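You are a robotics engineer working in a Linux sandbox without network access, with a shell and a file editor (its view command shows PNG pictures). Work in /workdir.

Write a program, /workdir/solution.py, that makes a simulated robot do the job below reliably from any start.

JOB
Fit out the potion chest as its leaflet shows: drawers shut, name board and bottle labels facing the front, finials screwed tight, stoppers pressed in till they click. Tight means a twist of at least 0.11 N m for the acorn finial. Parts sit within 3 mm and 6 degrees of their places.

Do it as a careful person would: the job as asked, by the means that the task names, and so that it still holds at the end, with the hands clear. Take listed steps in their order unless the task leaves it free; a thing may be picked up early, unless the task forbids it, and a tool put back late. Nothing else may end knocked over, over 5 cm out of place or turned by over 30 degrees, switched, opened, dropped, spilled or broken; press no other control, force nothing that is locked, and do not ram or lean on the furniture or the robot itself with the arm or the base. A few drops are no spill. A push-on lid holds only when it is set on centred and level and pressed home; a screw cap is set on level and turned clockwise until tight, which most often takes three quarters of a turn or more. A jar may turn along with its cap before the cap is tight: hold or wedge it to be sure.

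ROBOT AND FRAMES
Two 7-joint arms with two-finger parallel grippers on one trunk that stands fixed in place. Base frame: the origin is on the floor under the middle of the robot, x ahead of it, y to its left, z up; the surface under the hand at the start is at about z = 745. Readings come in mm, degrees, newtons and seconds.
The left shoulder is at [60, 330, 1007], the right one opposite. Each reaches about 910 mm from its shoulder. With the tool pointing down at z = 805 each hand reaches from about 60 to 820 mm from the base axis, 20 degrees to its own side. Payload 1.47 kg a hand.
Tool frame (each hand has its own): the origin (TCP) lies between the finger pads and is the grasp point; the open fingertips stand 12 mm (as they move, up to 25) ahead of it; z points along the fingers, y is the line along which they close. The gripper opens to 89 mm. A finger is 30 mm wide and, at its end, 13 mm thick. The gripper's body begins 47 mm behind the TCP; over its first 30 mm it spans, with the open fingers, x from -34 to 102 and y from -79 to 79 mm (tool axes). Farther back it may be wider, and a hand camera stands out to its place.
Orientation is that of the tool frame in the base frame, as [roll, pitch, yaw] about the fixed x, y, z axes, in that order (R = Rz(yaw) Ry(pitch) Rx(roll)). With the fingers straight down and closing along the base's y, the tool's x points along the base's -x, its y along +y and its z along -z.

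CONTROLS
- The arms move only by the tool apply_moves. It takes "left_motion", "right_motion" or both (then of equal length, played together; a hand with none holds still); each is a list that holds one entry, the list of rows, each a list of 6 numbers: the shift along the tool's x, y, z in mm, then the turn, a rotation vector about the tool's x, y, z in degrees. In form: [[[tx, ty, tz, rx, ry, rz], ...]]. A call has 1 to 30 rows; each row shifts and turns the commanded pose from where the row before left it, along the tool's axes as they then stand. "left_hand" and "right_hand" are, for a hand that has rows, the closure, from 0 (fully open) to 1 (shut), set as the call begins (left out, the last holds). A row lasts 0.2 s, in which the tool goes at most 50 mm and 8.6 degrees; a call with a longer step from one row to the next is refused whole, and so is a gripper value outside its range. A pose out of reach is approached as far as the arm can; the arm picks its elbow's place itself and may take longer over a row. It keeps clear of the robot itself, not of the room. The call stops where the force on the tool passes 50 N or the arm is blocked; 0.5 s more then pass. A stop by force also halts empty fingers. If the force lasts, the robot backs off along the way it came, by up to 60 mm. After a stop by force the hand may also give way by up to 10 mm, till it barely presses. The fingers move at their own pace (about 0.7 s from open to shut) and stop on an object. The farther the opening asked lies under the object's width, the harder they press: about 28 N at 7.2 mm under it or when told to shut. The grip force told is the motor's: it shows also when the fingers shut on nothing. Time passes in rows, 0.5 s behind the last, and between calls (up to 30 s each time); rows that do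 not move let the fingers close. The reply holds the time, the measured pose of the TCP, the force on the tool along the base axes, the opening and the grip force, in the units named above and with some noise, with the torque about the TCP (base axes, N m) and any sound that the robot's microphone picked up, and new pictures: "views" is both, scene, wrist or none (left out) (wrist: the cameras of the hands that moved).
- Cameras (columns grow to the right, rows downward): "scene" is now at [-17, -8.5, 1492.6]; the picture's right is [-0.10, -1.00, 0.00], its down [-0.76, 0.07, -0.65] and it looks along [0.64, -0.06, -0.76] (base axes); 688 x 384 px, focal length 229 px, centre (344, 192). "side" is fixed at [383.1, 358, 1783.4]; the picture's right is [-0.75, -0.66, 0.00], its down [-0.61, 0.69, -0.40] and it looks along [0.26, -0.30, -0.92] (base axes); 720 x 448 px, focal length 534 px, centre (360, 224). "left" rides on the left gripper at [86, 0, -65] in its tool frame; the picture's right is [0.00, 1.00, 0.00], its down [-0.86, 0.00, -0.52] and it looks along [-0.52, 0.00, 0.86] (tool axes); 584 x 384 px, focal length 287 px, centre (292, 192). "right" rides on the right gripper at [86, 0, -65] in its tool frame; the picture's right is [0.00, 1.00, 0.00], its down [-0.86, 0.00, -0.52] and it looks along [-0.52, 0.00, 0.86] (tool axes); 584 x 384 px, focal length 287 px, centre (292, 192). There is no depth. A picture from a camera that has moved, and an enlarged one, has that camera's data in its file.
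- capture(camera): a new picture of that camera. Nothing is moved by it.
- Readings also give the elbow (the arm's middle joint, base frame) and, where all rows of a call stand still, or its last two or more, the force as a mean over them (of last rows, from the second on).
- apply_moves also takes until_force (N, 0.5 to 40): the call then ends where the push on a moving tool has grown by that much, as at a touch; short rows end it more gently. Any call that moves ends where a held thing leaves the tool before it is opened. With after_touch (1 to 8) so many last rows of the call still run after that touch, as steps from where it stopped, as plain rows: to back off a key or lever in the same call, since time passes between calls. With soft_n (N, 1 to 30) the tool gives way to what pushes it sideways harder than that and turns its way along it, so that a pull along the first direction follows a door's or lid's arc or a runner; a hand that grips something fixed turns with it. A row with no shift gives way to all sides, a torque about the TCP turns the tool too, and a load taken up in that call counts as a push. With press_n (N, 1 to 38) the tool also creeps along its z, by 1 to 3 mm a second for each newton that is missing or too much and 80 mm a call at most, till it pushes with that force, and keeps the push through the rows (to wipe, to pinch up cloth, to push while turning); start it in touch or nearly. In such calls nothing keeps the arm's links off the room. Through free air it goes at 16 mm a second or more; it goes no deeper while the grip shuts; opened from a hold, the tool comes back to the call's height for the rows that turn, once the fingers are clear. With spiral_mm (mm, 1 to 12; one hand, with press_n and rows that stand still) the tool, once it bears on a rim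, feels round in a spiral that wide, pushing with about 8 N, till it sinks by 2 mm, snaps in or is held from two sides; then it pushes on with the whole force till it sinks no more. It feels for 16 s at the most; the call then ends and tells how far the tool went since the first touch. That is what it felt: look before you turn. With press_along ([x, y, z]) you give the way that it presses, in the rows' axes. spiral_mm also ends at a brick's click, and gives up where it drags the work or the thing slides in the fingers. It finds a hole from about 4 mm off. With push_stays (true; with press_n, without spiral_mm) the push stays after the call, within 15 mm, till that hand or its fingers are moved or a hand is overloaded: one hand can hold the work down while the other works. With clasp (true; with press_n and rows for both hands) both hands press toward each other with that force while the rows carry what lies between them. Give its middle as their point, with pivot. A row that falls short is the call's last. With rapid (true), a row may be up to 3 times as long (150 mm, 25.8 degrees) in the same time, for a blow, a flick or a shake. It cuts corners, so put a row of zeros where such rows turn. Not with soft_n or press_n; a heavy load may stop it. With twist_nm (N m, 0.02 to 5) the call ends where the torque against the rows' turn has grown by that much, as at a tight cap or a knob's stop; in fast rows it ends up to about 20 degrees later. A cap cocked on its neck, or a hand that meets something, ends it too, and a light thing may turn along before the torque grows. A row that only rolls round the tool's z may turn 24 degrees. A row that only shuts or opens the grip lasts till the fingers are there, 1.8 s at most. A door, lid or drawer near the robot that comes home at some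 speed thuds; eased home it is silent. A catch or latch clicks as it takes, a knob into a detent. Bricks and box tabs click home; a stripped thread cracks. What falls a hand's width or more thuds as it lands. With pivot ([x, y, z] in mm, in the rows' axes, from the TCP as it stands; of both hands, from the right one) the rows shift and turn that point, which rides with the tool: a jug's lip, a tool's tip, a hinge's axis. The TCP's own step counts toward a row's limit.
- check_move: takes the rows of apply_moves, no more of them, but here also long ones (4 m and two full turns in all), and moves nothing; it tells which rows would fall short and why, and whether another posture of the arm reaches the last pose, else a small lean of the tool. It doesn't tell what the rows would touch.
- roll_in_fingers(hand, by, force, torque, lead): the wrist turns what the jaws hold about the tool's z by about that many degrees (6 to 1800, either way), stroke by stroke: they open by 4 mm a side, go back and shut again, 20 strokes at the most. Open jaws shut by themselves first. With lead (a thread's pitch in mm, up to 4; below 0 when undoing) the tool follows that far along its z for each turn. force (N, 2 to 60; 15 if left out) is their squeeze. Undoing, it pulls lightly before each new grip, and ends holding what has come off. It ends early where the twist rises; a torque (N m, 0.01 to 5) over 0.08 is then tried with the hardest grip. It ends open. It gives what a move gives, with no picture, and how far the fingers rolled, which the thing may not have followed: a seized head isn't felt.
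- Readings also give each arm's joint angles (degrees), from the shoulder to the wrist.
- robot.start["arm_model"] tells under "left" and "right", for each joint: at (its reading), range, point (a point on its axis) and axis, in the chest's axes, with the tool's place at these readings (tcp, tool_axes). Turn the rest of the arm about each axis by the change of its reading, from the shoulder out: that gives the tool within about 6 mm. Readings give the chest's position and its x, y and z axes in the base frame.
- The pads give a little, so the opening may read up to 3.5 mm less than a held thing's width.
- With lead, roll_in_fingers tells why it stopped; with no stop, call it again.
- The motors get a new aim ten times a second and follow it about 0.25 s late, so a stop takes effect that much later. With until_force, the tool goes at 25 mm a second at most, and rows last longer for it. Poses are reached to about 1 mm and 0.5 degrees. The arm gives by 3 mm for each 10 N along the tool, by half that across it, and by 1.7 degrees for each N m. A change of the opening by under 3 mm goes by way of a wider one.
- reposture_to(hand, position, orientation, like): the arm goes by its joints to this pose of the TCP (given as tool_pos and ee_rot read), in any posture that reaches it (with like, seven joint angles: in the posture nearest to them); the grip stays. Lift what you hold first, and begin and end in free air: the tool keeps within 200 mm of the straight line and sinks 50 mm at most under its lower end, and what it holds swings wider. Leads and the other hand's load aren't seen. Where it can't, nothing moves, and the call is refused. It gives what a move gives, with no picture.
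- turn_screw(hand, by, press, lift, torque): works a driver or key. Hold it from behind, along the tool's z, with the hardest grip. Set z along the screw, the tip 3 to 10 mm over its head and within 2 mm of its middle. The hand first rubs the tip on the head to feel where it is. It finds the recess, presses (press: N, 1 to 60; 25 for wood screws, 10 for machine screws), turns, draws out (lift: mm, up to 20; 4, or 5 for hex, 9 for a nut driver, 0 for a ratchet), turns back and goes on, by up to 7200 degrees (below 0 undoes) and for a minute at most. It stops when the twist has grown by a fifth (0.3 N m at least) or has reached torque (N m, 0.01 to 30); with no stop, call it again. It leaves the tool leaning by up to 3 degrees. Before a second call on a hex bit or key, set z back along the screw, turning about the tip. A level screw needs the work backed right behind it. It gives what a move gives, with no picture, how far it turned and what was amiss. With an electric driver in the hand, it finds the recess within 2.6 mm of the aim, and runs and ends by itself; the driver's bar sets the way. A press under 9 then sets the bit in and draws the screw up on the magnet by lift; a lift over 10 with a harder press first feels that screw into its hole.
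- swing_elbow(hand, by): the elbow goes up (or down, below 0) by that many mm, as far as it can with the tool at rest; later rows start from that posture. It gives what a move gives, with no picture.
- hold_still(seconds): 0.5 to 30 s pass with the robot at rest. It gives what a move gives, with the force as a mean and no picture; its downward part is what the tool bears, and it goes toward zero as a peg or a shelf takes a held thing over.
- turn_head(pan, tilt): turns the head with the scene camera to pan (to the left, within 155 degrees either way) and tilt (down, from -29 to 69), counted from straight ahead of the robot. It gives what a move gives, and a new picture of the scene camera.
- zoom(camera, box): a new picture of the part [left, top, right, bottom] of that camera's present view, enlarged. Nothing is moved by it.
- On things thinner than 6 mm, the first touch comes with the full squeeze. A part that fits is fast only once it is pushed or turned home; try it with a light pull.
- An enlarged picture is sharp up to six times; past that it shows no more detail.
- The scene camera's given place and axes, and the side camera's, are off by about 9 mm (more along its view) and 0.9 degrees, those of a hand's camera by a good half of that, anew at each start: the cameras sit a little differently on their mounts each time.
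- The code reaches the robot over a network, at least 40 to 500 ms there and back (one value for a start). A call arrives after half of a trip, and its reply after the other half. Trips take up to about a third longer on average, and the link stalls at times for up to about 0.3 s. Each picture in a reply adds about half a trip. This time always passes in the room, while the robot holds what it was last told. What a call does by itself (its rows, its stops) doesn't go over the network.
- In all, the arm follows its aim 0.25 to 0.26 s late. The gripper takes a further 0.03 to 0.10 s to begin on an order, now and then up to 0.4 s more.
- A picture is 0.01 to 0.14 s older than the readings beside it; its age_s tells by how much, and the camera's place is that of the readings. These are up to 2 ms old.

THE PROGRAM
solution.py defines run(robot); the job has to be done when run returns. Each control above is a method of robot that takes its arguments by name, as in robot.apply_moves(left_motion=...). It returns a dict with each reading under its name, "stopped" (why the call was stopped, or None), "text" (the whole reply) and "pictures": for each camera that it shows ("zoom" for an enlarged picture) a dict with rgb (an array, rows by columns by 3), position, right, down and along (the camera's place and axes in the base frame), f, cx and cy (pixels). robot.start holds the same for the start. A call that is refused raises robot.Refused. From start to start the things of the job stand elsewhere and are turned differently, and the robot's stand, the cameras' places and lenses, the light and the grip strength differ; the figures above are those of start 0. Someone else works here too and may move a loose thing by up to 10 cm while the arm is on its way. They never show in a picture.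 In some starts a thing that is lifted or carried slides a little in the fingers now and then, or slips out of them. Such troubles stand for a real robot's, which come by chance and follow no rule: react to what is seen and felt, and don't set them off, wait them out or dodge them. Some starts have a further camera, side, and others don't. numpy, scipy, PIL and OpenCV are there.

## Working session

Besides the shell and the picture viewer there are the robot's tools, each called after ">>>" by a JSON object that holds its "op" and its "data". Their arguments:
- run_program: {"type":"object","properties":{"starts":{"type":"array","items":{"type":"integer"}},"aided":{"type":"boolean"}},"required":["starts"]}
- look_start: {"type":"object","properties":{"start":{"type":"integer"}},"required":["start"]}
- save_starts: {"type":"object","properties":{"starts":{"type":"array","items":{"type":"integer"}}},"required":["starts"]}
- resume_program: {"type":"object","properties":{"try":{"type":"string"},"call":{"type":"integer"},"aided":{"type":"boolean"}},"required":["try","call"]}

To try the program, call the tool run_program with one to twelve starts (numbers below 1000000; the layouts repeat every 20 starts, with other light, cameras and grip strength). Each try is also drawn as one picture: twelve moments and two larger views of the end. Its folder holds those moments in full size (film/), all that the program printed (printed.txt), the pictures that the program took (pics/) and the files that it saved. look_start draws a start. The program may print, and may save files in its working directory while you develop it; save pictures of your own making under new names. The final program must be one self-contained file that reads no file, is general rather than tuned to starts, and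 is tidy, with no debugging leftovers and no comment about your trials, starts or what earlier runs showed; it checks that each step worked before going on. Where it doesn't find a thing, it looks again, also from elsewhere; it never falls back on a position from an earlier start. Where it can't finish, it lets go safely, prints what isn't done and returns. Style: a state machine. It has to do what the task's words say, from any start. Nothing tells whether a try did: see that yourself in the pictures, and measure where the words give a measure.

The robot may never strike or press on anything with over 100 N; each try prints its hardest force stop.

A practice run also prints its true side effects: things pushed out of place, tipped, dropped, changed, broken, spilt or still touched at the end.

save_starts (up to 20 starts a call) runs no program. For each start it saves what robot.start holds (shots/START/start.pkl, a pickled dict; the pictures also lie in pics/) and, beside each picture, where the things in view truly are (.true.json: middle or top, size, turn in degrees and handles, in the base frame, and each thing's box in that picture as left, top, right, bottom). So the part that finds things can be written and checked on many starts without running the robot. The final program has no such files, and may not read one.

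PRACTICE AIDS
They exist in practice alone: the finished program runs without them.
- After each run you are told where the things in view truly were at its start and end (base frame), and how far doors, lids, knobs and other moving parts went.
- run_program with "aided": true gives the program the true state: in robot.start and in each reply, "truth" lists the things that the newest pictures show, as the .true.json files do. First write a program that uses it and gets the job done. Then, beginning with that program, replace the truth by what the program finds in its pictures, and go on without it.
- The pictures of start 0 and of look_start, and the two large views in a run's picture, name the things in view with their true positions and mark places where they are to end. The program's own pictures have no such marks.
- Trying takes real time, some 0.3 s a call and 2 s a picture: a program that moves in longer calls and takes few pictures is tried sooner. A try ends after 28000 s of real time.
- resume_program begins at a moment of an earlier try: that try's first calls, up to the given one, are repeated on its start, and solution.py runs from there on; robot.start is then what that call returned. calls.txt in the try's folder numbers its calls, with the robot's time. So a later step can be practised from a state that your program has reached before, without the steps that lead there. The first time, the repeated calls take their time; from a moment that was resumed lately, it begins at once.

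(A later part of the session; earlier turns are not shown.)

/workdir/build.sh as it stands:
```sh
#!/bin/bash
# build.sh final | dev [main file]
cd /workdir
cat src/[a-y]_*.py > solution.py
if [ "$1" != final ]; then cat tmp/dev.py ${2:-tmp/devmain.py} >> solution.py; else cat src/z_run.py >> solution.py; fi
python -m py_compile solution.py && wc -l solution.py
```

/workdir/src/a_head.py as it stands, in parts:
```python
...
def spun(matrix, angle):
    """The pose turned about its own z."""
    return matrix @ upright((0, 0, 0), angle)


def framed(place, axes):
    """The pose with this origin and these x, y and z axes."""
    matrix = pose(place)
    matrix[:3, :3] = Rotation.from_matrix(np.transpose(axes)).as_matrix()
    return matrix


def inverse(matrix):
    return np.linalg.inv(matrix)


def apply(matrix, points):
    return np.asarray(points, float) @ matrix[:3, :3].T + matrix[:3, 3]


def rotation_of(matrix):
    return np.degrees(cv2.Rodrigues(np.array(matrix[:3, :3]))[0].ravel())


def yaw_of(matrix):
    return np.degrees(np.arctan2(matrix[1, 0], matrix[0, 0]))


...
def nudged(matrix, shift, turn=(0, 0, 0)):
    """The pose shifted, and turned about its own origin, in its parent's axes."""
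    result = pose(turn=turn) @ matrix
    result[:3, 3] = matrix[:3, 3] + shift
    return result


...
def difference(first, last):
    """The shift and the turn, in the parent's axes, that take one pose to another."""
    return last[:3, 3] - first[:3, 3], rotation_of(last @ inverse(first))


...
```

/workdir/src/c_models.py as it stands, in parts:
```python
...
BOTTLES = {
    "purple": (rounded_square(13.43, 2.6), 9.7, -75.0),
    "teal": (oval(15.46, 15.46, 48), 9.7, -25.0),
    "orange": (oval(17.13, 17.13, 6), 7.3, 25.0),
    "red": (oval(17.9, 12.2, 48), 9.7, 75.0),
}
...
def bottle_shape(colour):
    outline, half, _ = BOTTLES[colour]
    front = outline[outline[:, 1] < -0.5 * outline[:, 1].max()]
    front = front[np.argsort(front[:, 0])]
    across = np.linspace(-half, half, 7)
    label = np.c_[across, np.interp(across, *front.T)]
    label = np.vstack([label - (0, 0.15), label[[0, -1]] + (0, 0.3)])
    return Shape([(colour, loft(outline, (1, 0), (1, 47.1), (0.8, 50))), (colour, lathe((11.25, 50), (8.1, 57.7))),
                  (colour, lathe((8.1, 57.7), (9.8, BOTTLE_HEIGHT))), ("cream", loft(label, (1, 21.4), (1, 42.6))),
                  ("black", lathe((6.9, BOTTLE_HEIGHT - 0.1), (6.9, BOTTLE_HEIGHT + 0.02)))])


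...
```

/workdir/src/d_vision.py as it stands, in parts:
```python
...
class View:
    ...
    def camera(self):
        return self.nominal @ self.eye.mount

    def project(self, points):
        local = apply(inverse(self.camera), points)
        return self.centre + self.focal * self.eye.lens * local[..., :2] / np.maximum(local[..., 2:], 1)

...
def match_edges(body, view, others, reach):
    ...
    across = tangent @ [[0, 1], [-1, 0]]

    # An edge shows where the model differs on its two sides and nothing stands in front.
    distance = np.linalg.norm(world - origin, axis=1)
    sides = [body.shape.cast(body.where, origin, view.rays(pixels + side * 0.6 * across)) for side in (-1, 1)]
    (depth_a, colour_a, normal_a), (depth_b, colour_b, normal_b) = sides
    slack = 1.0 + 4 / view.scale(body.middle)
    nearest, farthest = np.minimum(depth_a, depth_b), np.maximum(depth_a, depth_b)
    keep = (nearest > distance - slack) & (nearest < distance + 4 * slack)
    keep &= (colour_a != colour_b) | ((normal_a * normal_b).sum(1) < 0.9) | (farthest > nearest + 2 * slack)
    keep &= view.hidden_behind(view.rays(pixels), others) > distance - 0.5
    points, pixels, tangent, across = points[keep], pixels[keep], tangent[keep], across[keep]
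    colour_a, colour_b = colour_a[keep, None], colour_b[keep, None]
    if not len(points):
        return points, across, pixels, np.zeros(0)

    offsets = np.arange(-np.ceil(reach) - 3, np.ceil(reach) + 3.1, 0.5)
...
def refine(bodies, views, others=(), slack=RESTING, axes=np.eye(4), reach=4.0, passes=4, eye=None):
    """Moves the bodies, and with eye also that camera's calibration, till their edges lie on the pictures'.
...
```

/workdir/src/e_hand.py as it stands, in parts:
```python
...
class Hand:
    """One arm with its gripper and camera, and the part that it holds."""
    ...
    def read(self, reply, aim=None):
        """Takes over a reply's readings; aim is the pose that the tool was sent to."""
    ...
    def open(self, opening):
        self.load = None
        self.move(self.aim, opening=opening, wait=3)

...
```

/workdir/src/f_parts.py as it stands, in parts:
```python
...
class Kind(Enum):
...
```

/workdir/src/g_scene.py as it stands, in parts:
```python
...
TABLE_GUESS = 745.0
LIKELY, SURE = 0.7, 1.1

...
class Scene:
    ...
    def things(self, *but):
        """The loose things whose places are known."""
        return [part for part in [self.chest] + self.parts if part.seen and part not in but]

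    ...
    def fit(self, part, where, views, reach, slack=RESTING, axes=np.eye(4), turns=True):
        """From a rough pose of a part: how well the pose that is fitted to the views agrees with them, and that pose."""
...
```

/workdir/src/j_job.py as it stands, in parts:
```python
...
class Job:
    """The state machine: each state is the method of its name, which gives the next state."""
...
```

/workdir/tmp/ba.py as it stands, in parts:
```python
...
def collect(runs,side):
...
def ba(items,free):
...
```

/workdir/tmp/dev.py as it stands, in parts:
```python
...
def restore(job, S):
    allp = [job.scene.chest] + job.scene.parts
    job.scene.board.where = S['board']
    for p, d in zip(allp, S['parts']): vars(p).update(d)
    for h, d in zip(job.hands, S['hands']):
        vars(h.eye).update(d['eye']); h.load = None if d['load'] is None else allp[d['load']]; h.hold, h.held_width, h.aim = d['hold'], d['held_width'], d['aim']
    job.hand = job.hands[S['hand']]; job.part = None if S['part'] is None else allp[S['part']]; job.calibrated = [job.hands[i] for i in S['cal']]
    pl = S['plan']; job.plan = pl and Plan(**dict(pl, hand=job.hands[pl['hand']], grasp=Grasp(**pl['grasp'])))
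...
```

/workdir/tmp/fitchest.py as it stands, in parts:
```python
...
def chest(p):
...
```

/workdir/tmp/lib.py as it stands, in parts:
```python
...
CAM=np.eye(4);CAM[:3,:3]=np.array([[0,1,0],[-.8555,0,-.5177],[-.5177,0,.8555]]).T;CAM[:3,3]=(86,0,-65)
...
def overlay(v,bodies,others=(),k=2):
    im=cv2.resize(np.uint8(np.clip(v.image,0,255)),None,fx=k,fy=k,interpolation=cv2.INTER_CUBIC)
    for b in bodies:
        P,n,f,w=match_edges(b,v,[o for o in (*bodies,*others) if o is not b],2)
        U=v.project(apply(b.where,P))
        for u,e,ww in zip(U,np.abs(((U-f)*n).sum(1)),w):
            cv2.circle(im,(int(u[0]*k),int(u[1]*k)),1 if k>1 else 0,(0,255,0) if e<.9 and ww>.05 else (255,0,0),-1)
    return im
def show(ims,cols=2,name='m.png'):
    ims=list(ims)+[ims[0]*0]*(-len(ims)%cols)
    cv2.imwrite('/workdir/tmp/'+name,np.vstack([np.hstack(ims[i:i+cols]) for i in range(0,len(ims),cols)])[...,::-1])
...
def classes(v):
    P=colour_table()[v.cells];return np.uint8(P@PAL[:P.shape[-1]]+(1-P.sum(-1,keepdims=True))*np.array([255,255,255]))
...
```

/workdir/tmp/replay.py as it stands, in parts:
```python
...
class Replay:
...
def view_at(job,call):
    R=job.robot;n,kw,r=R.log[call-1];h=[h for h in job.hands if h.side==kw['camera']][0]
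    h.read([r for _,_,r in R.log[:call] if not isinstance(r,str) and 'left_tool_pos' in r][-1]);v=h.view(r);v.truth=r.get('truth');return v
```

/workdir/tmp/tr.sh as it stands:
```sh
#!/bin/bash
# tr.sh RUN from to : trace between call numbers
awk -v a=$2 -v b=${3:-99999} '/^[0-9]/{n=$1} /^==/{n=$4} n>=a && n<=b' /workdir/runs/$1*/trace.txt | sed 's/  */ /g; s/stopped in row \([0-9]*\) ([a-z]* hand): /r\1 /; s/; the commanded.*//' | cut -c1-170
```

View /workdir/tmp/m.png

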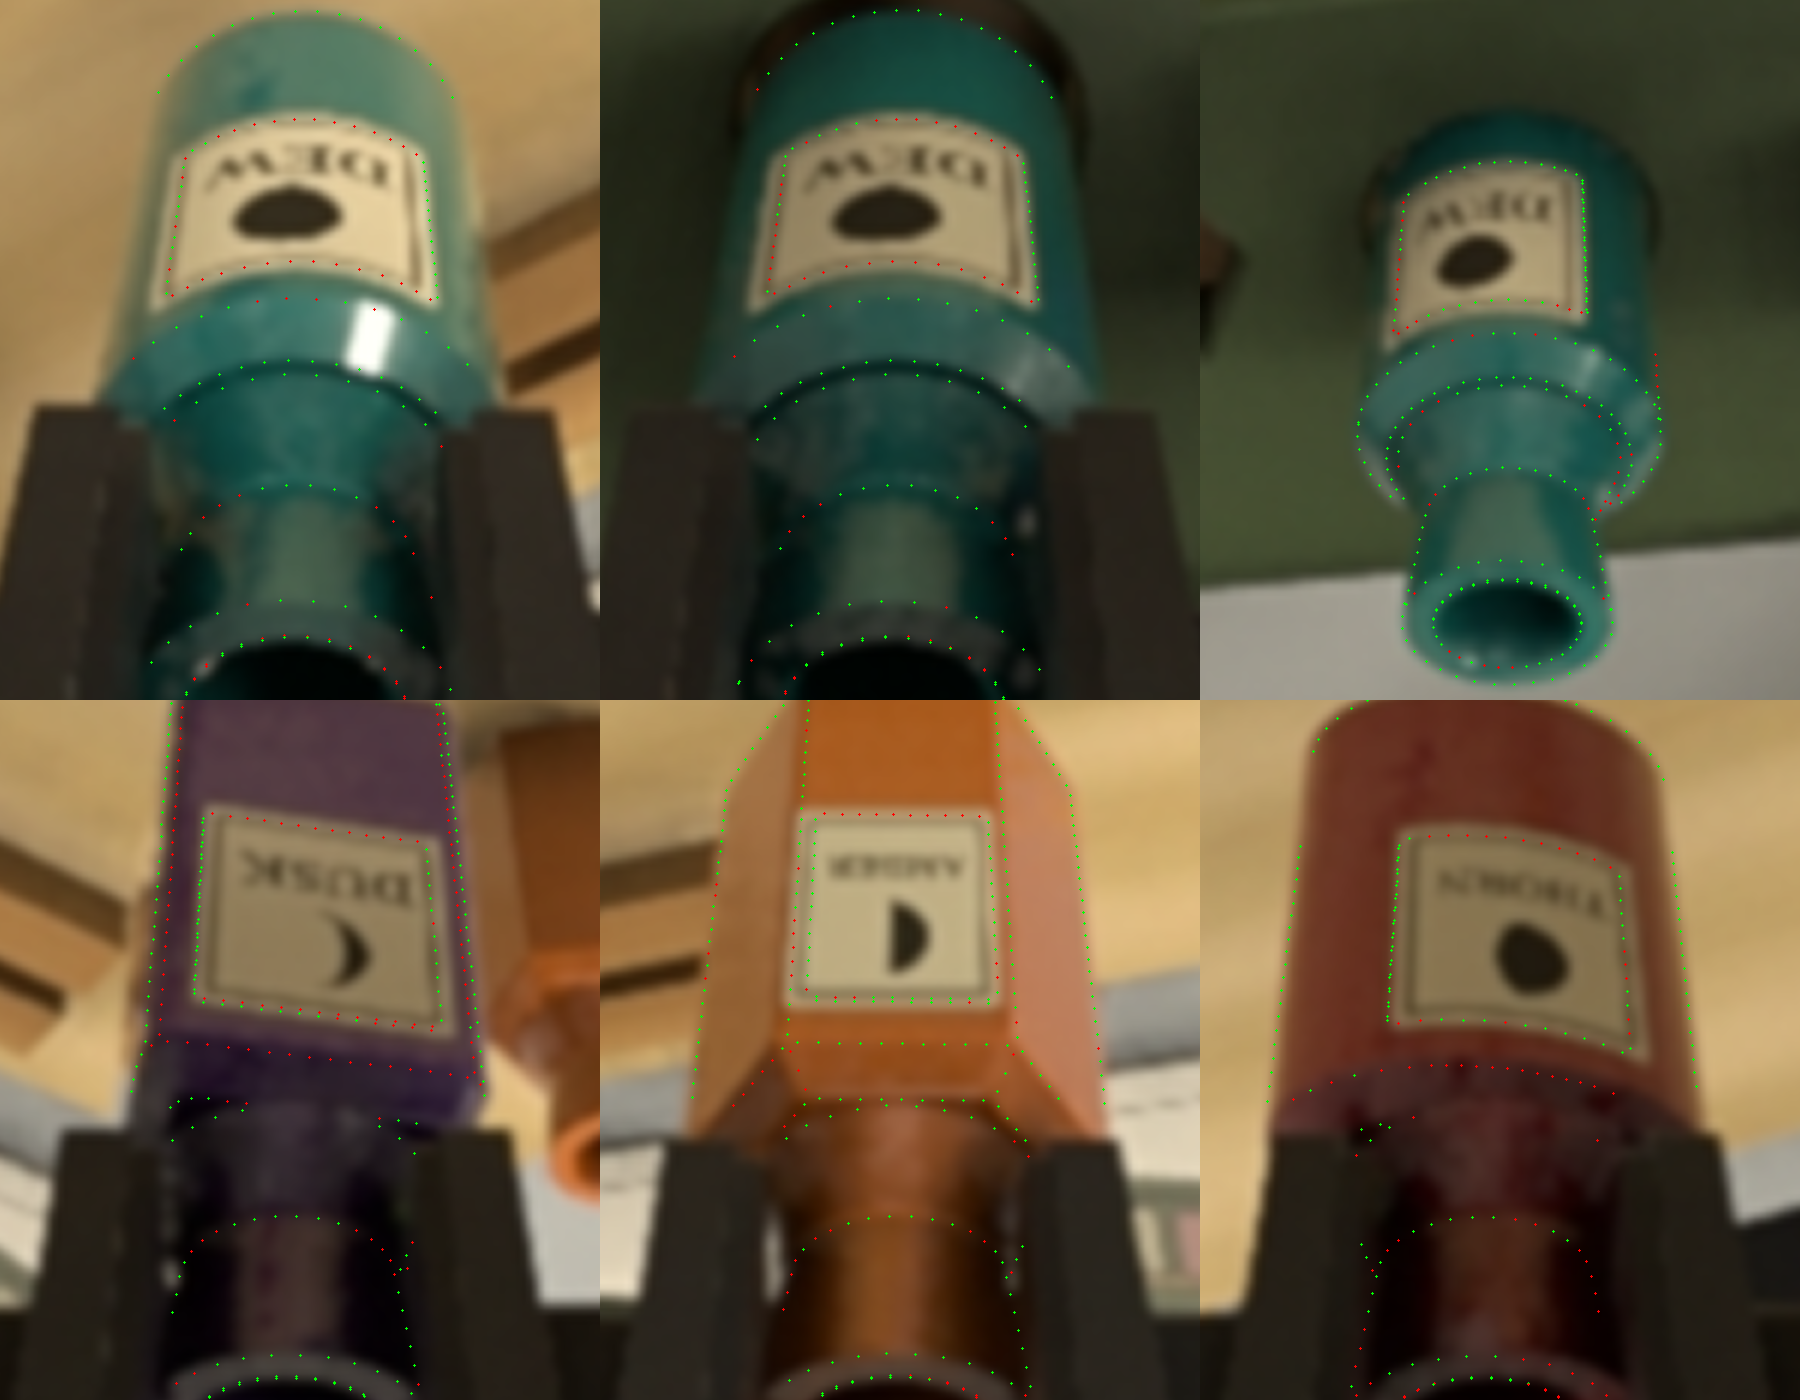

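```bash
cd /workdir && python - <<'E'
p='src/d_vision.py';s=open(p).read()
s=s.replace("keep = (nearest > distance - slack) & (nearest < distance + 4 * slack)","keep = (farthest > distance - slack) & (nearest < distance + 4 * slack)")
open(p,'w').write(s)
p='src/c_models.py';s=open(p).read()
s=s.replace("2.6), 9.7,","2.6), 10.45,").replace("48), 9.7, -25","48), 10.45, -25").replace("6), 7.3,","6), 7.65,").replace("48), 9.7, 75","48), 10.4, 75")
s=s.replace("(1, 21.4), (1, 42.6)","(1, 20.4), (1, 43.6)")
open(p,'w').write(s)
E
cd tmp && cat > v4.py <<'E'
from replay import *
run='017_start8'
R=Replay(run)
ims=[]
for call in map(int,sys.argv[1:]):
    later=[x for x in R.states if x[0]>=call][0]
    job=Job(R);restore(job,later[2])
    for h in job.hands: h.load=None
    v=view_at(job,call);p=job.part;sc=job.scene
    inhand=later[1] in('ALIGN','INSERT')
    if inhand: p.where=job.hand.tool@job.hand.hold
    out=[]
    for d in (-4,0,4):
        s,W=sc.fit(p,spun(p.where,d),[v],4,(2,2,.3,.5,.5,5),p.where,turns=False);out.append(yaw_of(W))
    print(call,p.name,later[1],f'{s:.2f} was {yaw_of(p.where):.1f}',np.array(out),apply(inverse(p.where)@W,p.shape.middle)-p.shape.middle);p.where=W
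    k=5;im=overlay(v,[p],job.scene.things(p),k=k);c=v.project(apply(p.where,(0,-6,40)))*k
    x,y=np.clip(c.astype(int),(250,350),np.array(im.shape[1::-1])-(250,350))
    ims.append(im[y-350:y+350,x-250:x+250])
show(ims[:6],3)
E
python v4.py 366 373 387 319 398 432 355 358 370 313 316 322 325 348 392 395 404 407 420 424 427 436 439 450
```

```text
366 teal bottle ALIGN 1.25 was -122.7 [-118.62 -118.48 -118.32] [-0.21  0.05  0.01]
373 teal bottle INSERT 1.30 was -90.7 [-86.15 -86.12 -86.12] [-0.11 -0.1   0.13]
387 teal bottle CHOOSE 1.36 was -88.8 [-85.57 -85.51 -85.42] [ 0.12  0.32 -0.05]
319 purple bottle ALIGN 1.11 was -64.3 [-62.01 -61.96 -62.05] [-1.07 -0.08 -0.09]
398 orange bottle ALIGN 1.37 was -107.1 [-106.46 -106.45 -106.43] [ 0.01 -0.01  0.06]
432 red bottle ALIGN 1.11 was 51.9 [48.81 48.85 48.89] [-0.17 -0.25 -0.02]
355 teal bottle GRASP 1.34 was -124.5 [-129.8  -120.93 -120.39] [-0.01 -0.04  0.  ]
358 teal bottle LIFT 1.40 was -122.3 [-119.3  -119.26 -119.25] [0.05 0.05 0.05]
370 teal bottle INSERT 1.32 was -91.2 [-86.72 -86.64 -86.63] [ 0.44 -0.91 -0.13]
313 purple bottle GRASP 1.36 was -63.6 [-64.14 -64.11 -64.09] [-0.27  0.11 -0.16]
316 purple bottle LIFT 1.35 was -63.5 [-65.51 -65.49 -65.51] [-0.13  0.38 -0.22]
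322 purple bottle INSERT 1.34 was -91.9 [-89.43 -89.4  -89.37] [-0.54  0.22 -0.18]
325 purple bottle INSERT 1.29 was -89.4 [-87.21 -86.97 -87.03] [-0.16 -0.03 -0.1 ]
348 purple bottle CHOOSE 1.33 was -90.2 [-90.21 -90.17 -90.09] [ 0.05  0.37 -0.02]
392 orange bottle GRASP 1.36 was -106.0 [-105.87 -105.85 -105.79] [-0.03  0.13 -0.05]
395 orange bottle LIFT 1.34 was -106.1 [-106.   -106.01 -105.98] [-0.02  0.04  0.02]
404 orange bottle INSERT 1.39 was -88.0 [-87.75 -87.72 -87.67] [-0.26 -0.36  0.08]
407 orange bottle INSERT 1.32 was -89.4 [-88.46 -88.43 -88.41] [0.15 0.05 0.14]
420 orange bottle CHOOSE 1.31 was -91.5 [-92.05 -92.08 -91.17] [-0.03  0.25 -0.03]
424 red bottle GRASP 1.11 was 53.8 [50.1  50.36 50.63] [-0.1   0.12 -0.08]
427 red bottle LIFT 1.19 was 52.9 [49.52 49.55 49.59] [-0.07  0.01  0.04]
436 red bottle INSERT 1.03 was -89.6 [-93.3  -93.27 -93.23] [-0.31 -0.7  -0.08]
439 red bottle INSERT 1.08 was -88.1 [-91.17 -91.2  -91.16] [-0.32  0.15  0.03]
450 red bottle RECOVER 1.19 was -95.8 [-94.14 -93.75 -93.6 ] [ 0.26  0.4  -0.04]
```

View /workdir/tmp/m.png

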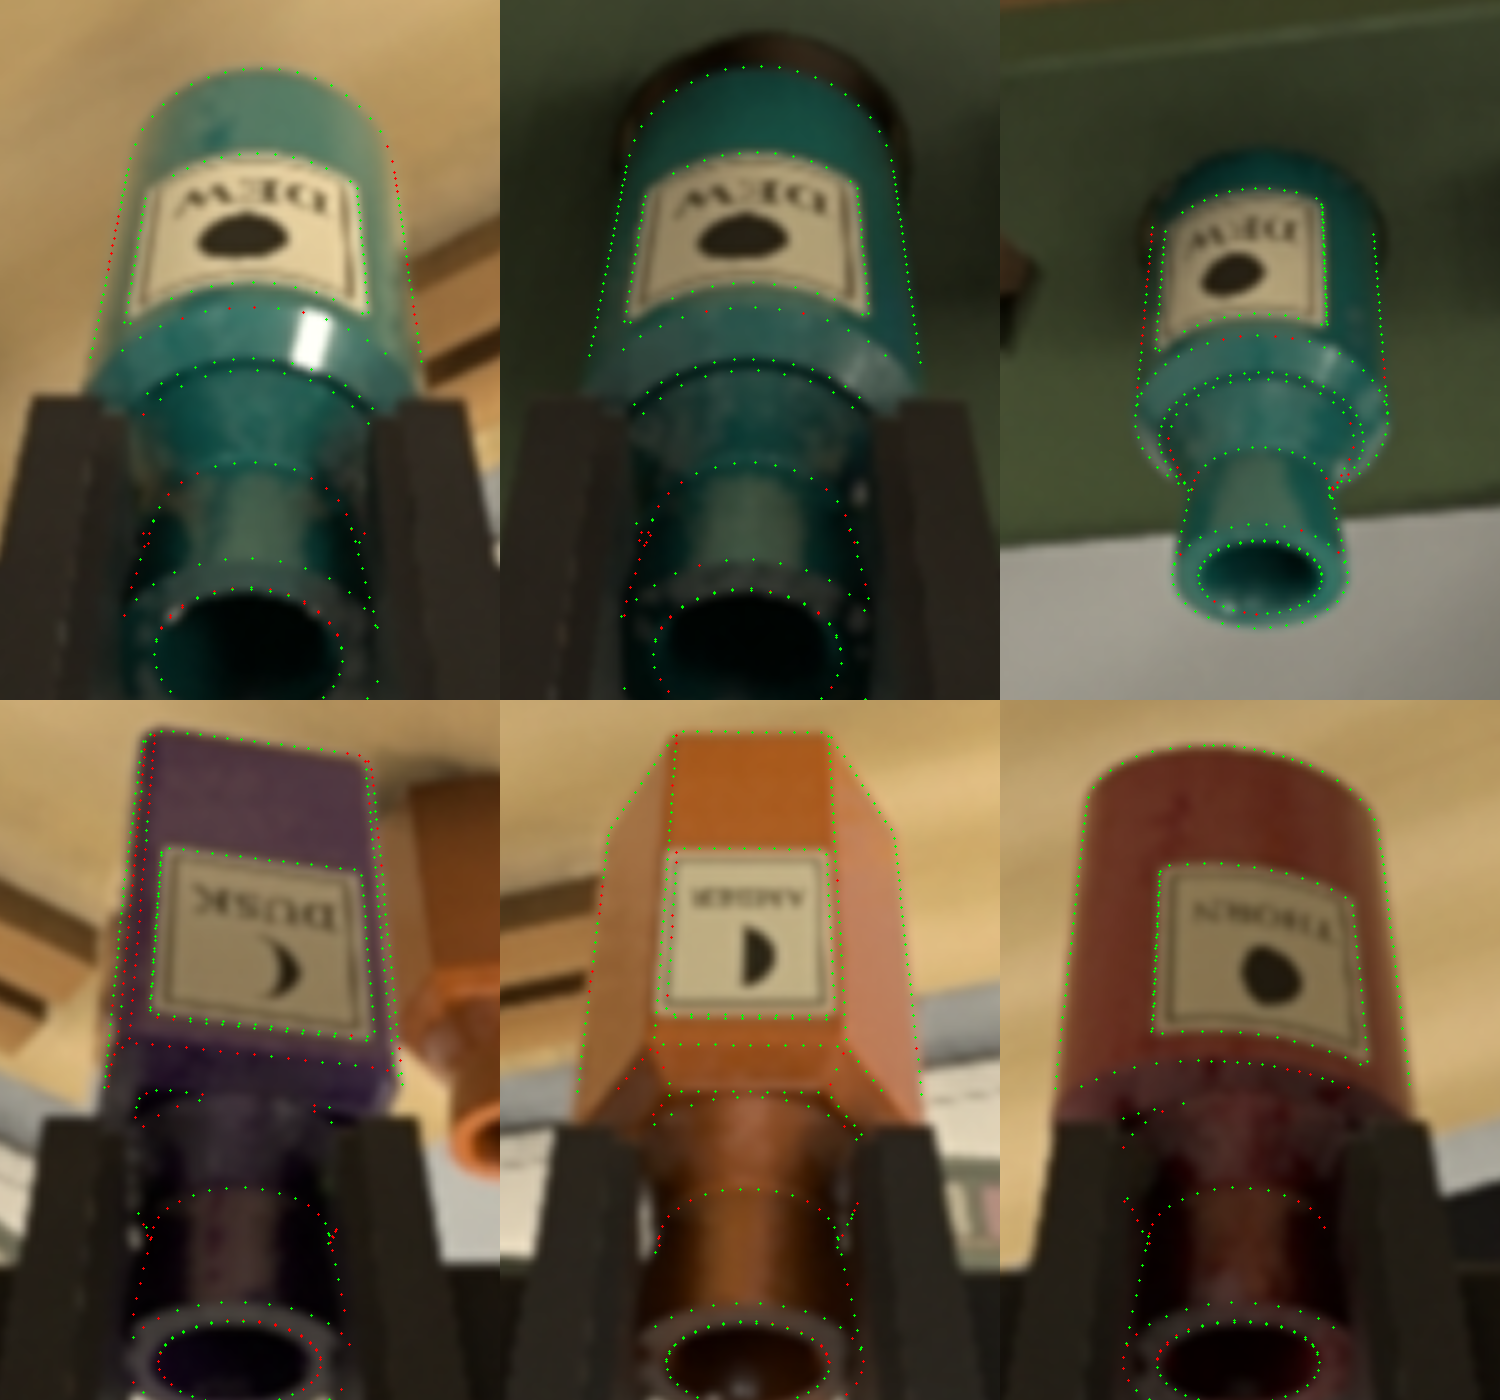

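```bash
cd /workdir/tmp && cat > v5.py <<'E'
from replay import *
R=Replay('017_start8');H={k:Hand(R,k) for k in('left','right')}
print([ (k,H[k].camera[:3,3],rotation_of(H[k].camera)) for k in H])
last=None
for i,(n,kw,r) in enumerate(R.log):
    if n=='past' or isinstance(r,str): continue
    if n=='capture':
        h=H[kw['camera']];p=r['pictures'][h.side];N=framed(p["position"], [p["right"], p["down"], p["along"]])
        d=inverse(h.tool)@N@inverse(h.camera);print(i+1,last,d[:3,3],rotation_of(d),p.get('age_s'))
    else:
        [h.read(r) for h in H.values()];last=n
print(r.keys(), {k:v for k,v in p.items() if k!='rgb'})
E
python v5.py
```

```text
[('left', array([ 86.8 ,  -1.15, -64.3 ]), array([-24.37, -24.36,  87.69])), ('right', array([ 86.2,   0.1, -65.7]), array([-24.38, -24.33,  87.61]))]
266 reposture_to [-0.43 -0.23 -0.33] [ 0.03 -0.01 -0.06] 0.045
274 reposture_to [-0.37 -0.22  0.43] [ 0.1  -0.01  0.04] 0.044
277 apply_moves [-0.11 -0.3   0.4 ] [0.08 0.03 0.02] 0.039
284 apply_moves [ 0.12 -0.49  0.09] [ 0.06  0.03 -0.  ] 0.043
289 reposture_to [-0.46 -0.05  0.16] [ 0.15 -0.12  0.06] 0.029
292 apply_moves [-0.18 -0.37 -0.16] [ 0.17 -0.04  0.06] 0.025
309 reposture_to [-0.36 -0.54  0.2 ] [0.06 0.   0.06] 0.041
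313 reposture_to [ 0.85  0.44 -0.58] [-0.02  0.05  0.01] 0.023
316 apply_moves [ 0.59  0.16 -0.49] [-0.02 -0.   -0.09] 0.025
319 apply_moves [ 0.44  0.37 -0.62] [-0.06 -0.04 -0.08] 0.025
322 reposture_to [-0.17  0.13 -0.07] [-0.08 -0.02 -0.1 ] 0.045
325 apply_moves [ 0.24 -0.17 -0.4 ] [-0.02  0.03 -0.07] 0.049
348 reposture_to [-0.02 -0.39  0.12] [-0.03  0.06 -0.05] 0.025
355 reposture_to [ 0.02 -0.34 -0.13] [0.04 0.02 0.05] 0.053
358 apply_moves [-0.09 -0.53  0.21] [0.05 0.04 0.02] 0.052
366 apply_moves [-0.09 -0.62  0.04] [0.1  0.06 0.02] 0.036
370 reposture_to [ 0.41 -0.65  0.92] [ 0.02  0.08 -0.  ] 0.034
373 apply_moves [ 0.13 -0.15 -0.17] [ 0.02 -0.01  0.02] 0.044
387 reposture_to [-0.05 -0.15  0.1 ] [0.01 0.02 0.02] 0.039
392 reposture_to [-0.82 -0.1  -0.23] [ 0.01 -0.01 -0.06] 0.054
395 apply_moves [-0.51 -0.11  0.18] [-0.    0.03 -0.07] 0.026
398 apply_moves [-0.53 -0.15 -0.23] [ 0.01  0.02 -0.03] 0.048
404 reposture_to [0.08 0.15 0.15] [0.02 0.04 0.  ] 0.051
407 apply_moves [-0.12 -0.39 -0.12] [-0.04  0.04 -0.06] 0.044
420 reposture_to [-0.41  0.02 -0.33] [ 0.03  0.06 -0.11] 0.028
424 reposture_to [-0.39  2.69 -0.45] [ 0.02 -0.14 -0.01] 0.026
427 apply_moves [-0.27  2.56 -0.71] [ 0.01 -0.1  -0.09] 0.036
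432 apply_moves [ 0.04  2.67 -0.65] [ 0.07 -0.2  -0.09] 0.034
436 reposture_to [0.44 0.48 0.55] [-0.06  0.07 -0.02] 0.043
439 apply_moves [ 0.19  0.27 -0.1 ] [-0.06 -0.01 -0.02] 0.033
450 reposture_to [-0.3  -0.33  0.15] [-0.04  0.09 -0.05] 0.043
dict_keys(['stopped', 'text', 'taken', 'pictures']) {'position': array([ 370.3, -138.7,  984.5]), 'right': array([ 0.13,  0.99, -0.  ]), 'down': array([ 0.69, -0.09,  0.72]), 'along': array([ 0.72, -0.09, -0.69]), 'f': 287.1, 'cx': 292.0, 'cy': 192.0, 'age_s': 0.043}
```

```bash
cd /workdir/tmp && cat > v5.py <<'E'
from replay import *
for run in sys.argv[1:]:
  R=Replay(run);H={k:Hand(R,k) for k in('left','right')};D={k:[] for k in H}
  for i,(n,kw,r) in enumerate(R.log):
    if n=='past' or isinstance(r,str): continue
    if n=='capture':
        h=H[kw['camera']];p=r['pictures'][h.side];N=framed(p["position"], [p["right"], p["down"], p["along"]])
        T=N@inverse(CAM);s,t=difference(h.tool,T);D[h.side].append([i+1,r['taken'] if np.isscalar(r['taken']) else 0,h.joints[6],*s,*t])
    else:
        [h.read(r) for h in H.values()];last=n
  for k in D: print(run,k);print(np.array(D[k]))
print({k:(v.tolist() if hasattr(v,'tolist') else v) for k,v in p.items() if k!='rgb'}, r['text'])
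E
python v5.py 017_start8 013_start2
```

```text
017_start8 left
[['266' '' '-129.5' '-0.12267529951145661' '-1.5250221091253149' '-0.6329428537367221' '0.005199827290310512' '0.09093052872729603' '-0.03896521015728403']
 ['313' '' '-117.1' '-0.8782706607244677' '-1.6351677795020407' '-0.6414207833441878' '-0.02704642691582719' '0.16220676491020164' '-0.09837227304161326']
 ['316' '' '-111.4' '-0.4694194468117985' '-1.7074057416898256' '-0.6653763900964123' '-0.012565856738015293' '0.1102168117135264' '0.005072630378301093']
 ['319' '' '-116.5' '-0.49581899030562226' '-1.4643436045241742' '-0.5110999702361596' '0.04032614526352928' '0.10940342890223648' '-0.0005859180632912344']
 ['322' '' '-122.2' '-0.3476897925029334' '-1.2202310827463423' '-0.9087062999374211' '0.09378546769278075' '0.09936557919980443' '0.02357044544602781']
 ['325' '' '-118.8' '-0.6846885469785775' '-1.635941482415408' '-0.6601977163182937' '0.026772607468621333' '0.14086800271822916' '-0.02104745461476158']
 ['348' '' '-124.5' '-0.5202528757800451' '-1.6821595953336548' '-1.174204172517534' '0.06592044911484066' '0.15930173521467292' '-0.03088182671336935']
 ['392' '' '163.3' '-0.31570344698701547' '-1.3299262939884215' '-0.6283098639471518' '0.053616914578510866' '0.08068899214772678' '-0.029532171742135148']
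 ['395' '' '159.8' '-0.5515714302814558' '-1.2750185939858625' '-1.0929224682028007' '0.07448112097544833' '0.1137189102082955' '-0.021093350633415667']
 ['398' '' '162.1' '-0.623689056995147' '-1.2928934986838385' '-0.6842527417038582' '0.06786644203666792' '0.11036759064288534' '-0.06767765677089183']
 ['404' '' '-126.7' '-0.7408205707316142' '-1.1353447781167318' '-1.1707179356390043' '0.03359672809234035' '0.13704062342766207' '-0.09619063073301932']
 ['407' '' '-127.2' '-0.6297041787177591' '-1.6537329859226162' '-0.8730852076145084' '0.07891292132432325' '0.1356404739456354' '-0.019829936271202428']
 ['420' '' '-126.3' '-0.44506807451580244' '-1.2112508021206736' '-0.6397520140357074' '0.012683574448318708' '0.1631561313586465' '0.005831401078663907']
 ['424' '' '-4.9' '-0.37958876242112183' '-1.4461848603753253' '-0.5007351280415833' '-0.007221725497565272' '0.05318174065116903' '-0.08084286613737617']
 ['427' '' '-1.9' '-0.042833488243502416' '-1.4339940376710842' '-0.26982562642206176' '-0.024585000758918927' '0.013505442348006833' '-0.005638157030439961']
 ['432' '' '-1.7' '0.14623820015464162' '-1.6593082865547046' '-0.39497637135082186' '0.07313436181337342' '0.07144147384711699' '-0.021061024536373808']
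 ['436' '' '-112.6' '-0.8503348372620962' '-0.967471582236044' '-1.6527257746130317' '0.0790124638228276' '0.19023393723195112' '-0.06186767691153567']
 ['439' '' '-110.7' '-0.678540581274774' '-1.1737015993458613' '-0.951084748286462' '0.0859267918210034' '0.1114399826890965' '-0.059931822738976785']
 ['450' '' '-126.5' '-0.5229053934853027' '-1.5378793840970388' '-1.1289624645460208' '0.10613419209724088' '0.17340233392825935' '-0.030450821437507127']]
017_start8 right
[['274' '' '-70.4' '-0.060037969503412114' '-0.09049735499374378' '0.11314215476079426' '0.05599975744630099' '0.09491171578978566' '-0.046112698156779576']
 ['277' '' '-69.9' '-0.23887635814782016' '0.12176801070881993' '0.14089221327253654' '0.10892936427419912' '0.09408715149259378' '-0.0343977820960855']
 ['284' '' '-70.7' '-0.506774823967362' '0.2473947239179921' '0.45278062837792277' '0.10998485243637879' '0.0707845284582385' '-0.008385974858203308']
 ['289' '' '-43.8' '-0.003669553365284628' '-0.1698104303469563' '0.375603457384841' '0.03701968883152706' '0.10232405632955349' '-0.06548754714096125']
 ['292' '' '-43.6' '-0.14420705430984526' '0.22994714291925789' '0.7024798403049317' '0.12044712511732132' '0.08273280877106808' '-0.07019616768141129']
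 ['309' '' '-153.6' '-0.06532463436701619' '-0.40598007037755224' '0.34076129882555506' '-0.0008129235561868826' '0.10475118587767257' '-0.07134693819294508']
 ['355' '' '-96.8' '-0.393151241750445' '0.0005150491356289422' '0.6677869954150992' '0.062033250722654636' '0.10175254442093135' '-0.06266583306020153']
 ['358' '' '-94.4' '-0.40976993390069083' '-0.20865570282720114' '0.3307201874583825' '0.07086279935248785' '0.12583771054695023' '-0.028438528554155438']
 ['366' '' '-96.4' '-0.45165472108089944' '-0.2947975721104399' '0.5056178790488275' '0.03877387951615705' '0.16711942956019463' '-0.03400698483929075']
 ['370' '' '-147.8' '-0.7265084001075479' '-0.5272932906202641' '-0.36910642893008117' '0.02108495566573971' '0.17828881700196067' '-0.007368348887055639']
 ['373' '' '-148.2' '-0.44101674818926995' '-0.01693671083305759' '0.7122652410058663' '0.0223993463231817' '0.09094831361301811' '-0.03329560890360061']
 ['387' '' '-123.8' '-0.3698003165819159' '0.037778943472631' '0.36175939556017056' '0.051410948893355186' '0.11385930587076691' '-0.026103403471508246']]
013_start2 left
[['2' '' '-149.2' '-1.5335664475558133' '1.0530143971743087' '-0.6537177434986461' '0.11707021107374992' '0.13380421930527786' '0.06452445433579393']
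 ['9' '' '-88.9' '-1.2090133098851652' '0.5994334339544309' '-0.09290136093943602' '0.024446279444751726' '0.008352748413962207' '0.10896624218163094']
 ['44' '' '-108.7' '-1.2734320494392932' '1.1215689586360327' '-0.6595590523570536' '-0.0075884148065847295' '0.15407956193196476' '0.07365442800690257']
 ['46' '' '-151.0' '-1.3217299103314417' '1.2618101240328343' '-0.910031606429925' '0.12936900234660278' '0.15223645880291523' '0.09742454303462882']
 ['48' '' '-72.6' '-1.1723005620203821' '0.4898164436953891' '-0.2700104730422481' '0.030835067100783323' '0.10179632765533488' '0.08135262332791512']
 ['50' '' '-0.2' '-0.7961794243340137' '0.4764955871520584' '-0.30047677359107183' '0.04831036060871664' '-0.07759297558614284' '0.06711770369409206']
 ['52' '' '48.3' '-0.7749106240901824' '0.650477784246192' '-0.36912025898357115' '0.1253978435286227' '-0.03177952882901464' '0.07352830335685247']
 ['54' '' '148.0' '-0.7533927442628965' '1.2874122663430967' '-0.6697634113612594' '0.05887068331655995' '0.061542331918369386' '0.02601990428327967']]
013_start2 right
[['4' '' '-148.9' '-0.565790101008929' '0.36831549363384397' '0.3037593841697799' '0.08463948505476833' '0.061917919448996155' '0.04813315665236309']
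 ['22' '' '-90.2' '-0.29259691723785863' '0.4951008464323934' '0.24325004930710747' '0.06794428661885434' '0.07991845243093924' '0.058446062766369024']
 ['29' '' '-109.1' '-0.032166991983046955' '0.3530638144877116' '0.3446799147108095' '0.06918730101306457' '0.14935555097371211' '-0.03312407935176833']
 ['31' '' '-151.6' '-0.8632845925772585' '-0.06727325663445072' '0.2582053097108883' '0.09489310487511919' '0.20675274356556042' '0.0075296211156488935']
 ['33' '' '-72.0' '-0.6422223370973938' '0.41255927532961323' '0.3716534353885663' '0.12117827030669527' '0.10154784687765647' '0.16766596635368475']
 ['35' '' '0.3' '-0.030313512516272567' '0.11839771335759508' '0.5231181027005505' '0.04505465302474285' '0.014094578829303194' '0.1440637281189894']
 ['37' '' '45.1' '-0.024257221260768347' '-0.2204987910658076' '0.28277171741297025' '0.04983484248435482' '-0.0036481836880110693' '0.10679300638708224']
 ['39' '' '142.6' '-0.6877868474945785' '-0.5527970969193632' '0.5974787669091484' '-0.02127442643227531' '0.033744215475581985' '0.09894622491881291']
 ['60' '' '91.2' '-0.20129763154511693' '-0.5911895693361373' '0.5291328260367436' '-0.0009709180671878493' '0.052037665919345395' '0.11388777639180847']
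 ['63' '' '91.0' '-0.4325607047837252' '-0.26004123700801074' '0.583785985805207' '0.03607047242309915' '0.059055132412048045' '0.1310732668350186']
 ['69' '' '-87.5' '-0.27944649281994316' '0.7321594426520619' '0.32281316961280027' '0.08323379657848047' '0.03497840048442366' '0.13157408642929125']
 ['73' '' '84.3' '-0.015095960878227288' '0.28584313775034786' '0.8027511074997165' '0.059693888537369955' '0.04404584947599947' '0.17525040937097888']
 ['76' '' '91.0' '0.3548941025679824' '0.5305388621420803' '0.6481427411978302' '0.09303849654315917' '-0.003081688746140893' '0.07951652532625578']
 ['83' '' '83.8' '0.40096582237305256' '0.04719019005811731' '0.6901585486530166' '0.09997863221071823' '0.03299658869477806' '0.085592799644083']
 ['86' '' '48.9' '0.044173245414299345' '0.5990405270825079' '0.6791772563038876' '0.06662702749977262' '0.03544570241159113' '0.1332216095509148']
 ['89' '' '58.7' '0.338156282748173' '-0.08610719963937186' '0.6205854095279619' '0.08285289959845926' '0.03785984698152858' '0.12113180414381607']]
{'position': [453.8, -135.7, 891.6], 'right': [-0.0014, -1.0, -0.0014], 'down': [-0.9626, 0.0009, 0.2709], 'along': [-0.2709, 0.0018, -0.9626], 'f': 287.1, 'cx': 292.0, 'cy': 192.0, 'age_s': 0.033} taken
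```

```bash
cd /workdir/tmp && cat > ba2.py <<'E'
import sys
runs=sys.argv[1:];sys.argv=sys.argv[:1]
from ba import *
for run in runs:
  for side in('left','right'):
    C=[c for c in collect([run],side) if c[2] in('CALIBRATE','CHOOSE') and c[1]<56][-6:]
    job=C[-1][3];sc=job.scene;th=[p for p in sc.things() if p.kind is not Kind.STOPPER]
    eye=[h for h in job.hands if h.side==side][0].eye
    print(run,side)
    for c in C: c[4].eye=eye
    V=[c[4] for c in C];T=[[h for h in c[3].hands if h.side==side][0].tool for c in C];N=[v.nominal for v in V]
    for mode in('picture','reading','reading place'):
        for v,t,n in zip(V,T,N):
            v.nominal=n if mode=='picture' else t@CAM
            if mode=='reading place': v.nominal=nudged(n,t[:3,3]-(n@inverse(CAM))[:3,3])
        sh=refine(th,V,reach=3,eye=eye,passes=4);print(mode,f'{np.mean(sh):.3f} {sh[0]:.3f}',sc.chest.middle,eye.mount[:3,3],end=' ')
        ba([(c[4],[(p.name,p) for p in th],sc.things()) for c in C],[0,1,2,3,4,5,6])
E
python ba2.py 013_start8 013_start2 | cut -c1-110
```

```text
013_start8 left
picture 0.779 0.808 [519.01 -82.37 854.52] [  0.35  -3.49 -10.58] cost 1214.3 n 25075 [-0.03 -0.01 -0.06 -0.  
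reading 0.778 0.786 [520.42 -80.97 854.53] [  0.1   -4.28 -10.23] cost 1220.2 n 24980 [-0.04  0.03 -0.08  0.01
reading place 0.782 0.784 [519.11 -81.36 854.53] [  0.56  -4.56 -10.45] cost 1222.7 n 24993 [ 0.04 -0.03 -0.05
013_start8 right
picture 0.787 0.801 [519.99 -80.21 854.8 ] [0.43 2.27 5.05] cost 860.8 n 18909 [-0.    0.05  0.03  0.01 -0.   
reading 0.789 0.801 [520.02 -80.23 854.8 ] [0.75 2.34 4.71] cost 866.5 n 18881 [ 0.04  0.04  0.04  0.01 -0.   
reading place 0.786 0.789 [519.68 -80.06 854.79] [0.79 2.16 4.75] cost 871.8 n 18916 [ 0.02  0.02 -0.08  0.   
013_start2 left
picture 0.791 0.728 [ 516.02 -212.28  854.72] [-1.78 -7.16 -9.68] cost 1146.6 n 24753 [-0.03 -0.01  0.02 -0.01
reading 0.789 0.782 [ 518.12 -213.03  854.72] [-2.37 -7.31 -9.62] cost 1152.9 n 24679 [-0.02  0.03  0.04  0.01
reading place 0.796 0.765 [ 517.23 -213.3   854.72] [-1.7  -7.7  -9.76] cost 1126.4 n 24707 [-0.02  0.03 -0.03
013_start2 right
picture 0.818 0.752 [ 517.11 -212.55  854.6 ] [ 5.45 -1.55  0.64] cost 956.8 n 21369 [-0.05  0.03  0.08  0.   
reading 0.808 0.755 [ 517.14 -212.82  854.61] [ 5.74 -1.16  0.88] cost 1008.5 n 21249 [-0.05  0.1   0.1   0.02
reading place 0.824 0.765 [ 517.14 -212.73  854.61] [ 5.91 -1.26  0.85] cost 942.5 n 21307 [ 0.03 -0.01  0.06 
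```

```bash
cd /workdir && python tmp/resume.py 017_start8 447 CHECK
```

```text
1838 solution.py
resume 017_start8 call 447 CHECK
```

>>> {"op": "resume_program", "data": {"try": "017_start8", "call": 447}}

```text
start 8: the program ran to its end; ended at 1044 s after 9 calls; force stops 0; side effects: none; picture: runs/018_start8/film.png
truly, at the start (base frame, mm): potion chest middle [520.0, -80.0, 854.0], turned -90.0 degrees; pink chest drawer middle [319.0, 215.0, 773.0], turned -90.0 degrees; cream chest drawer middle [319.0, 120.0, 773.0], turned -90.0 degrees; blue chest drawer middle [319.0, 310.0, 773.0], turned -90.0 degrees; potions name board middle [552.0, 210.0, 783.0], turned -90.0 degrees; purple potion bottle middle [452.0, 240.0, 789.0], turned -65.0 degrees; teal potion bottle middle [477.0, 170.0, 789.0], turned -120.0 degrees; orange potion bottle middle [477.0, 310.0, 789.0], turned -105.0 degrees; red potion bottle middle [406.0, 172.0, 789.0], turned 50.0 degrees; acorn finial middle [447.0, 90.0, 770.0], turned 90.0 degrees; acorn finial middle [509.0, 82.0, 770.0], turned 140.0 degrees; cork stopper middle [282.0, 10.0, 770.0], turned 90.0 degrees; cork stopper middle [282.0, -50.0, 770.0], turned 90.0 degrees; cork stopper middle [282.0, -110.0, 770.0], turned 90.0 degrees; cork stopper middle [282.0, -170.0, 770.0], turned 90.0 degrees; chest project board middle [417.0, 60.0, 755.0], turned -90.0 degrees
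truly, at the end (base frame, mm): potion chest middle [521.0, -80.0, 854.0], turned -90.0 degrees; pink chest drawer middle [513.0, -14.0, 789.0], turned -90.0 degrees; cream chest drawer middle [513.0, -81.0, 789.0], turned -90.0 degrees; blue chest drawer middle [512.0, -146.0, 789.0], turned -90.0 degrees; potions name board middle [559.0, -80.0, 931.0], turned -90.0 degrees; teal potion bottle middle [507.0, -55.0, 853.0], turned -85.0 degrees; orange potion bottle middle [507.0, -105.0, 853.0], turned -90.0 degrees; red potion bottle middle [507.0, -155.0, 853.0], turned -92.0 degrees; acorn finial middle [559.0, 17.0, 961.0], turned 56.0 degrees; acorn finial middle [559.0, -178.0, 961.0], turned 88.0 degrees; cork stopper middle [282.0, 10.0, 770.0], turned 90.0 degrees; cork stopper middle [282.0, -50.0, 770.0], turned 90.0 degrees; cork stopper middle [282.0, -110.0, 770.0], turned 90.0 degrees; cork stopper middle [282.0, -170.0, 770.0], turned 90.0 degrees; chest project board middle [417.0, 60.0, 755.0], turned -90.0 degrees; purple t-shirt middle [431.0, -438.0, 783.0]
grasp: the purple bottle's stopper is not between the fingers
not done: purple bottle's stopper, teal bottle's stopper, orange bottle's stopper, red bottle's stopper
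real 21 cpu 9 sim 1044 calls 456
```

```bash
cd /workdir && tmp/tr.sh 018_start8 450 | cut -c1-150; cd tmp; cat > v1.py <<'E'
from replay import *
run=sys.argv[1];ims=[];k=2 if len(sys.argv)==3 else 1
for call in map(int,sys.argv[2:]):
    R=Replay(run);later=([x for x in R.states if x[0]>=call] or R.states[-1:])[0]
    job=Job(R);restore(job,later[2]);held=[(h,h.load) for h in job.hands]
    for h in job.hands: h.load=None
    v=view_at(job,call)
    for h,p in held:
        if p: p.where=h.tool@h.hold
    ims+=[overlay(v,job.scene.things(),k=k)]+([classes(v)] if k==1 else [])
show(ims,1 if k==2 else 2)
E
python v1.py 018_start8 453 456
```

```text
450 capture left
 fit chest 1.20 [0.88 0.3 0.32] [ 0.29 0.19 -0. ] @ [520.75 -81.16 854.74] -90.1
 fit red bottle 1.32 [0.4 0.3 0.76] [ 0. -0.26 -2.65] @ [ 506.95 -156.42 853.47] -93.0
== CHOOSE call 450 red bottle left cpu 8
== APPROACH call 450 purple bottle's stopper left cpu 9
451 1036s apply l [ 469.9 -149.8 944.5] F [-0.9 0. 0.7] w 29.3 J7 -126.4 
452 1039s repos l [ 281.2 -110.8 864.6] F [-0.3 0.1 0.9] w 29.3 J7 2.7 
453 capture left
 fit purple bottle's stopper 1.25 [ 0.08 -1.12 -0. ] [ 0. -0. 5.6] @ [ 281.87 -111.39 769.68] 35.0
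== GRASP call 453 purple bottle's stopper left cpu 9
454 1040s apply l [ 281.2 -111.7 864.4] F [ 0.2 -0.5 0.3] w 29.3 J7 2.6 
455 1044s apply l [ 281.8 -111.8 794.4] F [ 0.5 -0.3 0.1] w 29.3 J7 2.5 3.0 
456 capture left
 fit purple bottle's stopper 0.70 [ 0.2 -0.19 -0. ] [-0. -0. -1.65] @ [ 282.14 -111.46 769.68] 27.8
 TROUBLE the purple bottle's stopper is not between the fingers
== RECOVER call 456 purple bottle's stopper left cpu 9
== FINISH call 456 purple bottle's stopper left cpu 9
```

View /workdir/tmp/m.png

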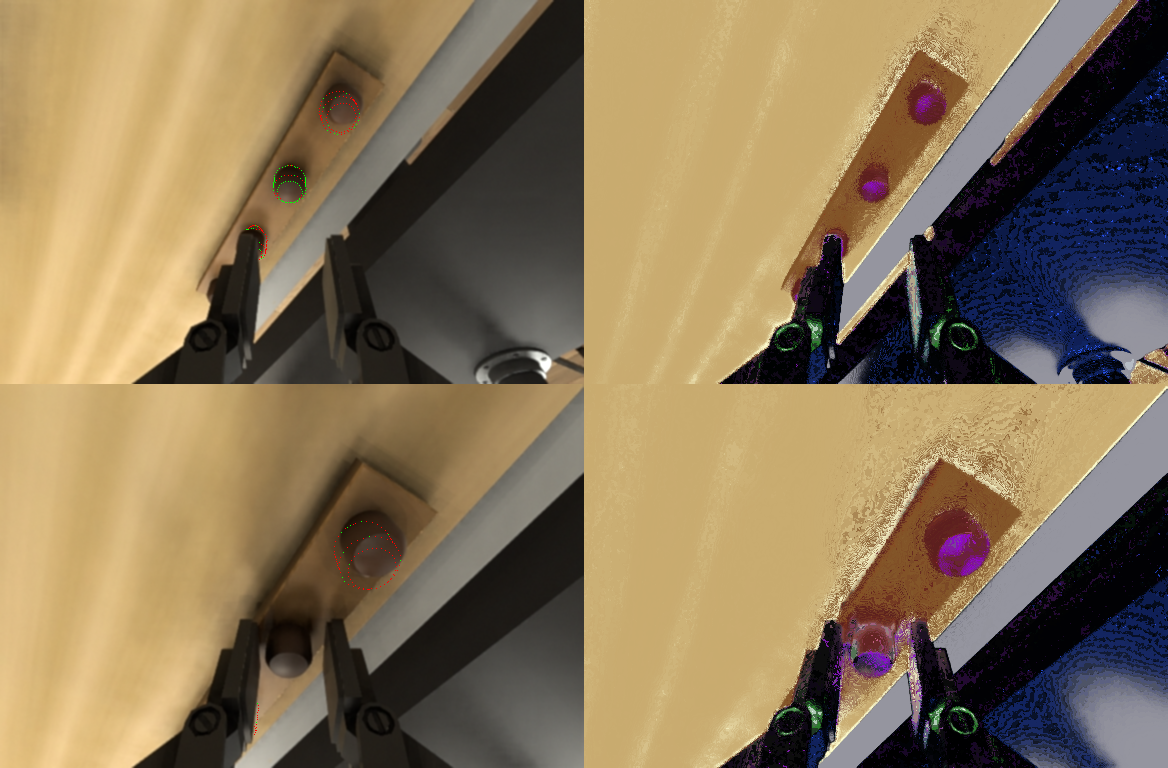

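```bash
cd /workdir && python - <<'E'
p='src/g_scene.py';s=open(p).read()
s=s.replace("LIKELY, SURE = 0.7, 1.1","# Scores of a fit: enough for a thing that is expected there, for one that is sought, and to seek no further.\nPRESENT, LIKELY, SURE = 0.4, 0.7, 1.1")
open(p,'w').write(s)
p='src/j_job.py';s=open(p).read()
s=s.replace("LIKELY","PRESENT")
open(p,'w').write(s)
E
python tmp/resume.py 018_start8 453 GRASP
```

```text
1839 solution.py
resume 018_start8 call 453 GRASP
```

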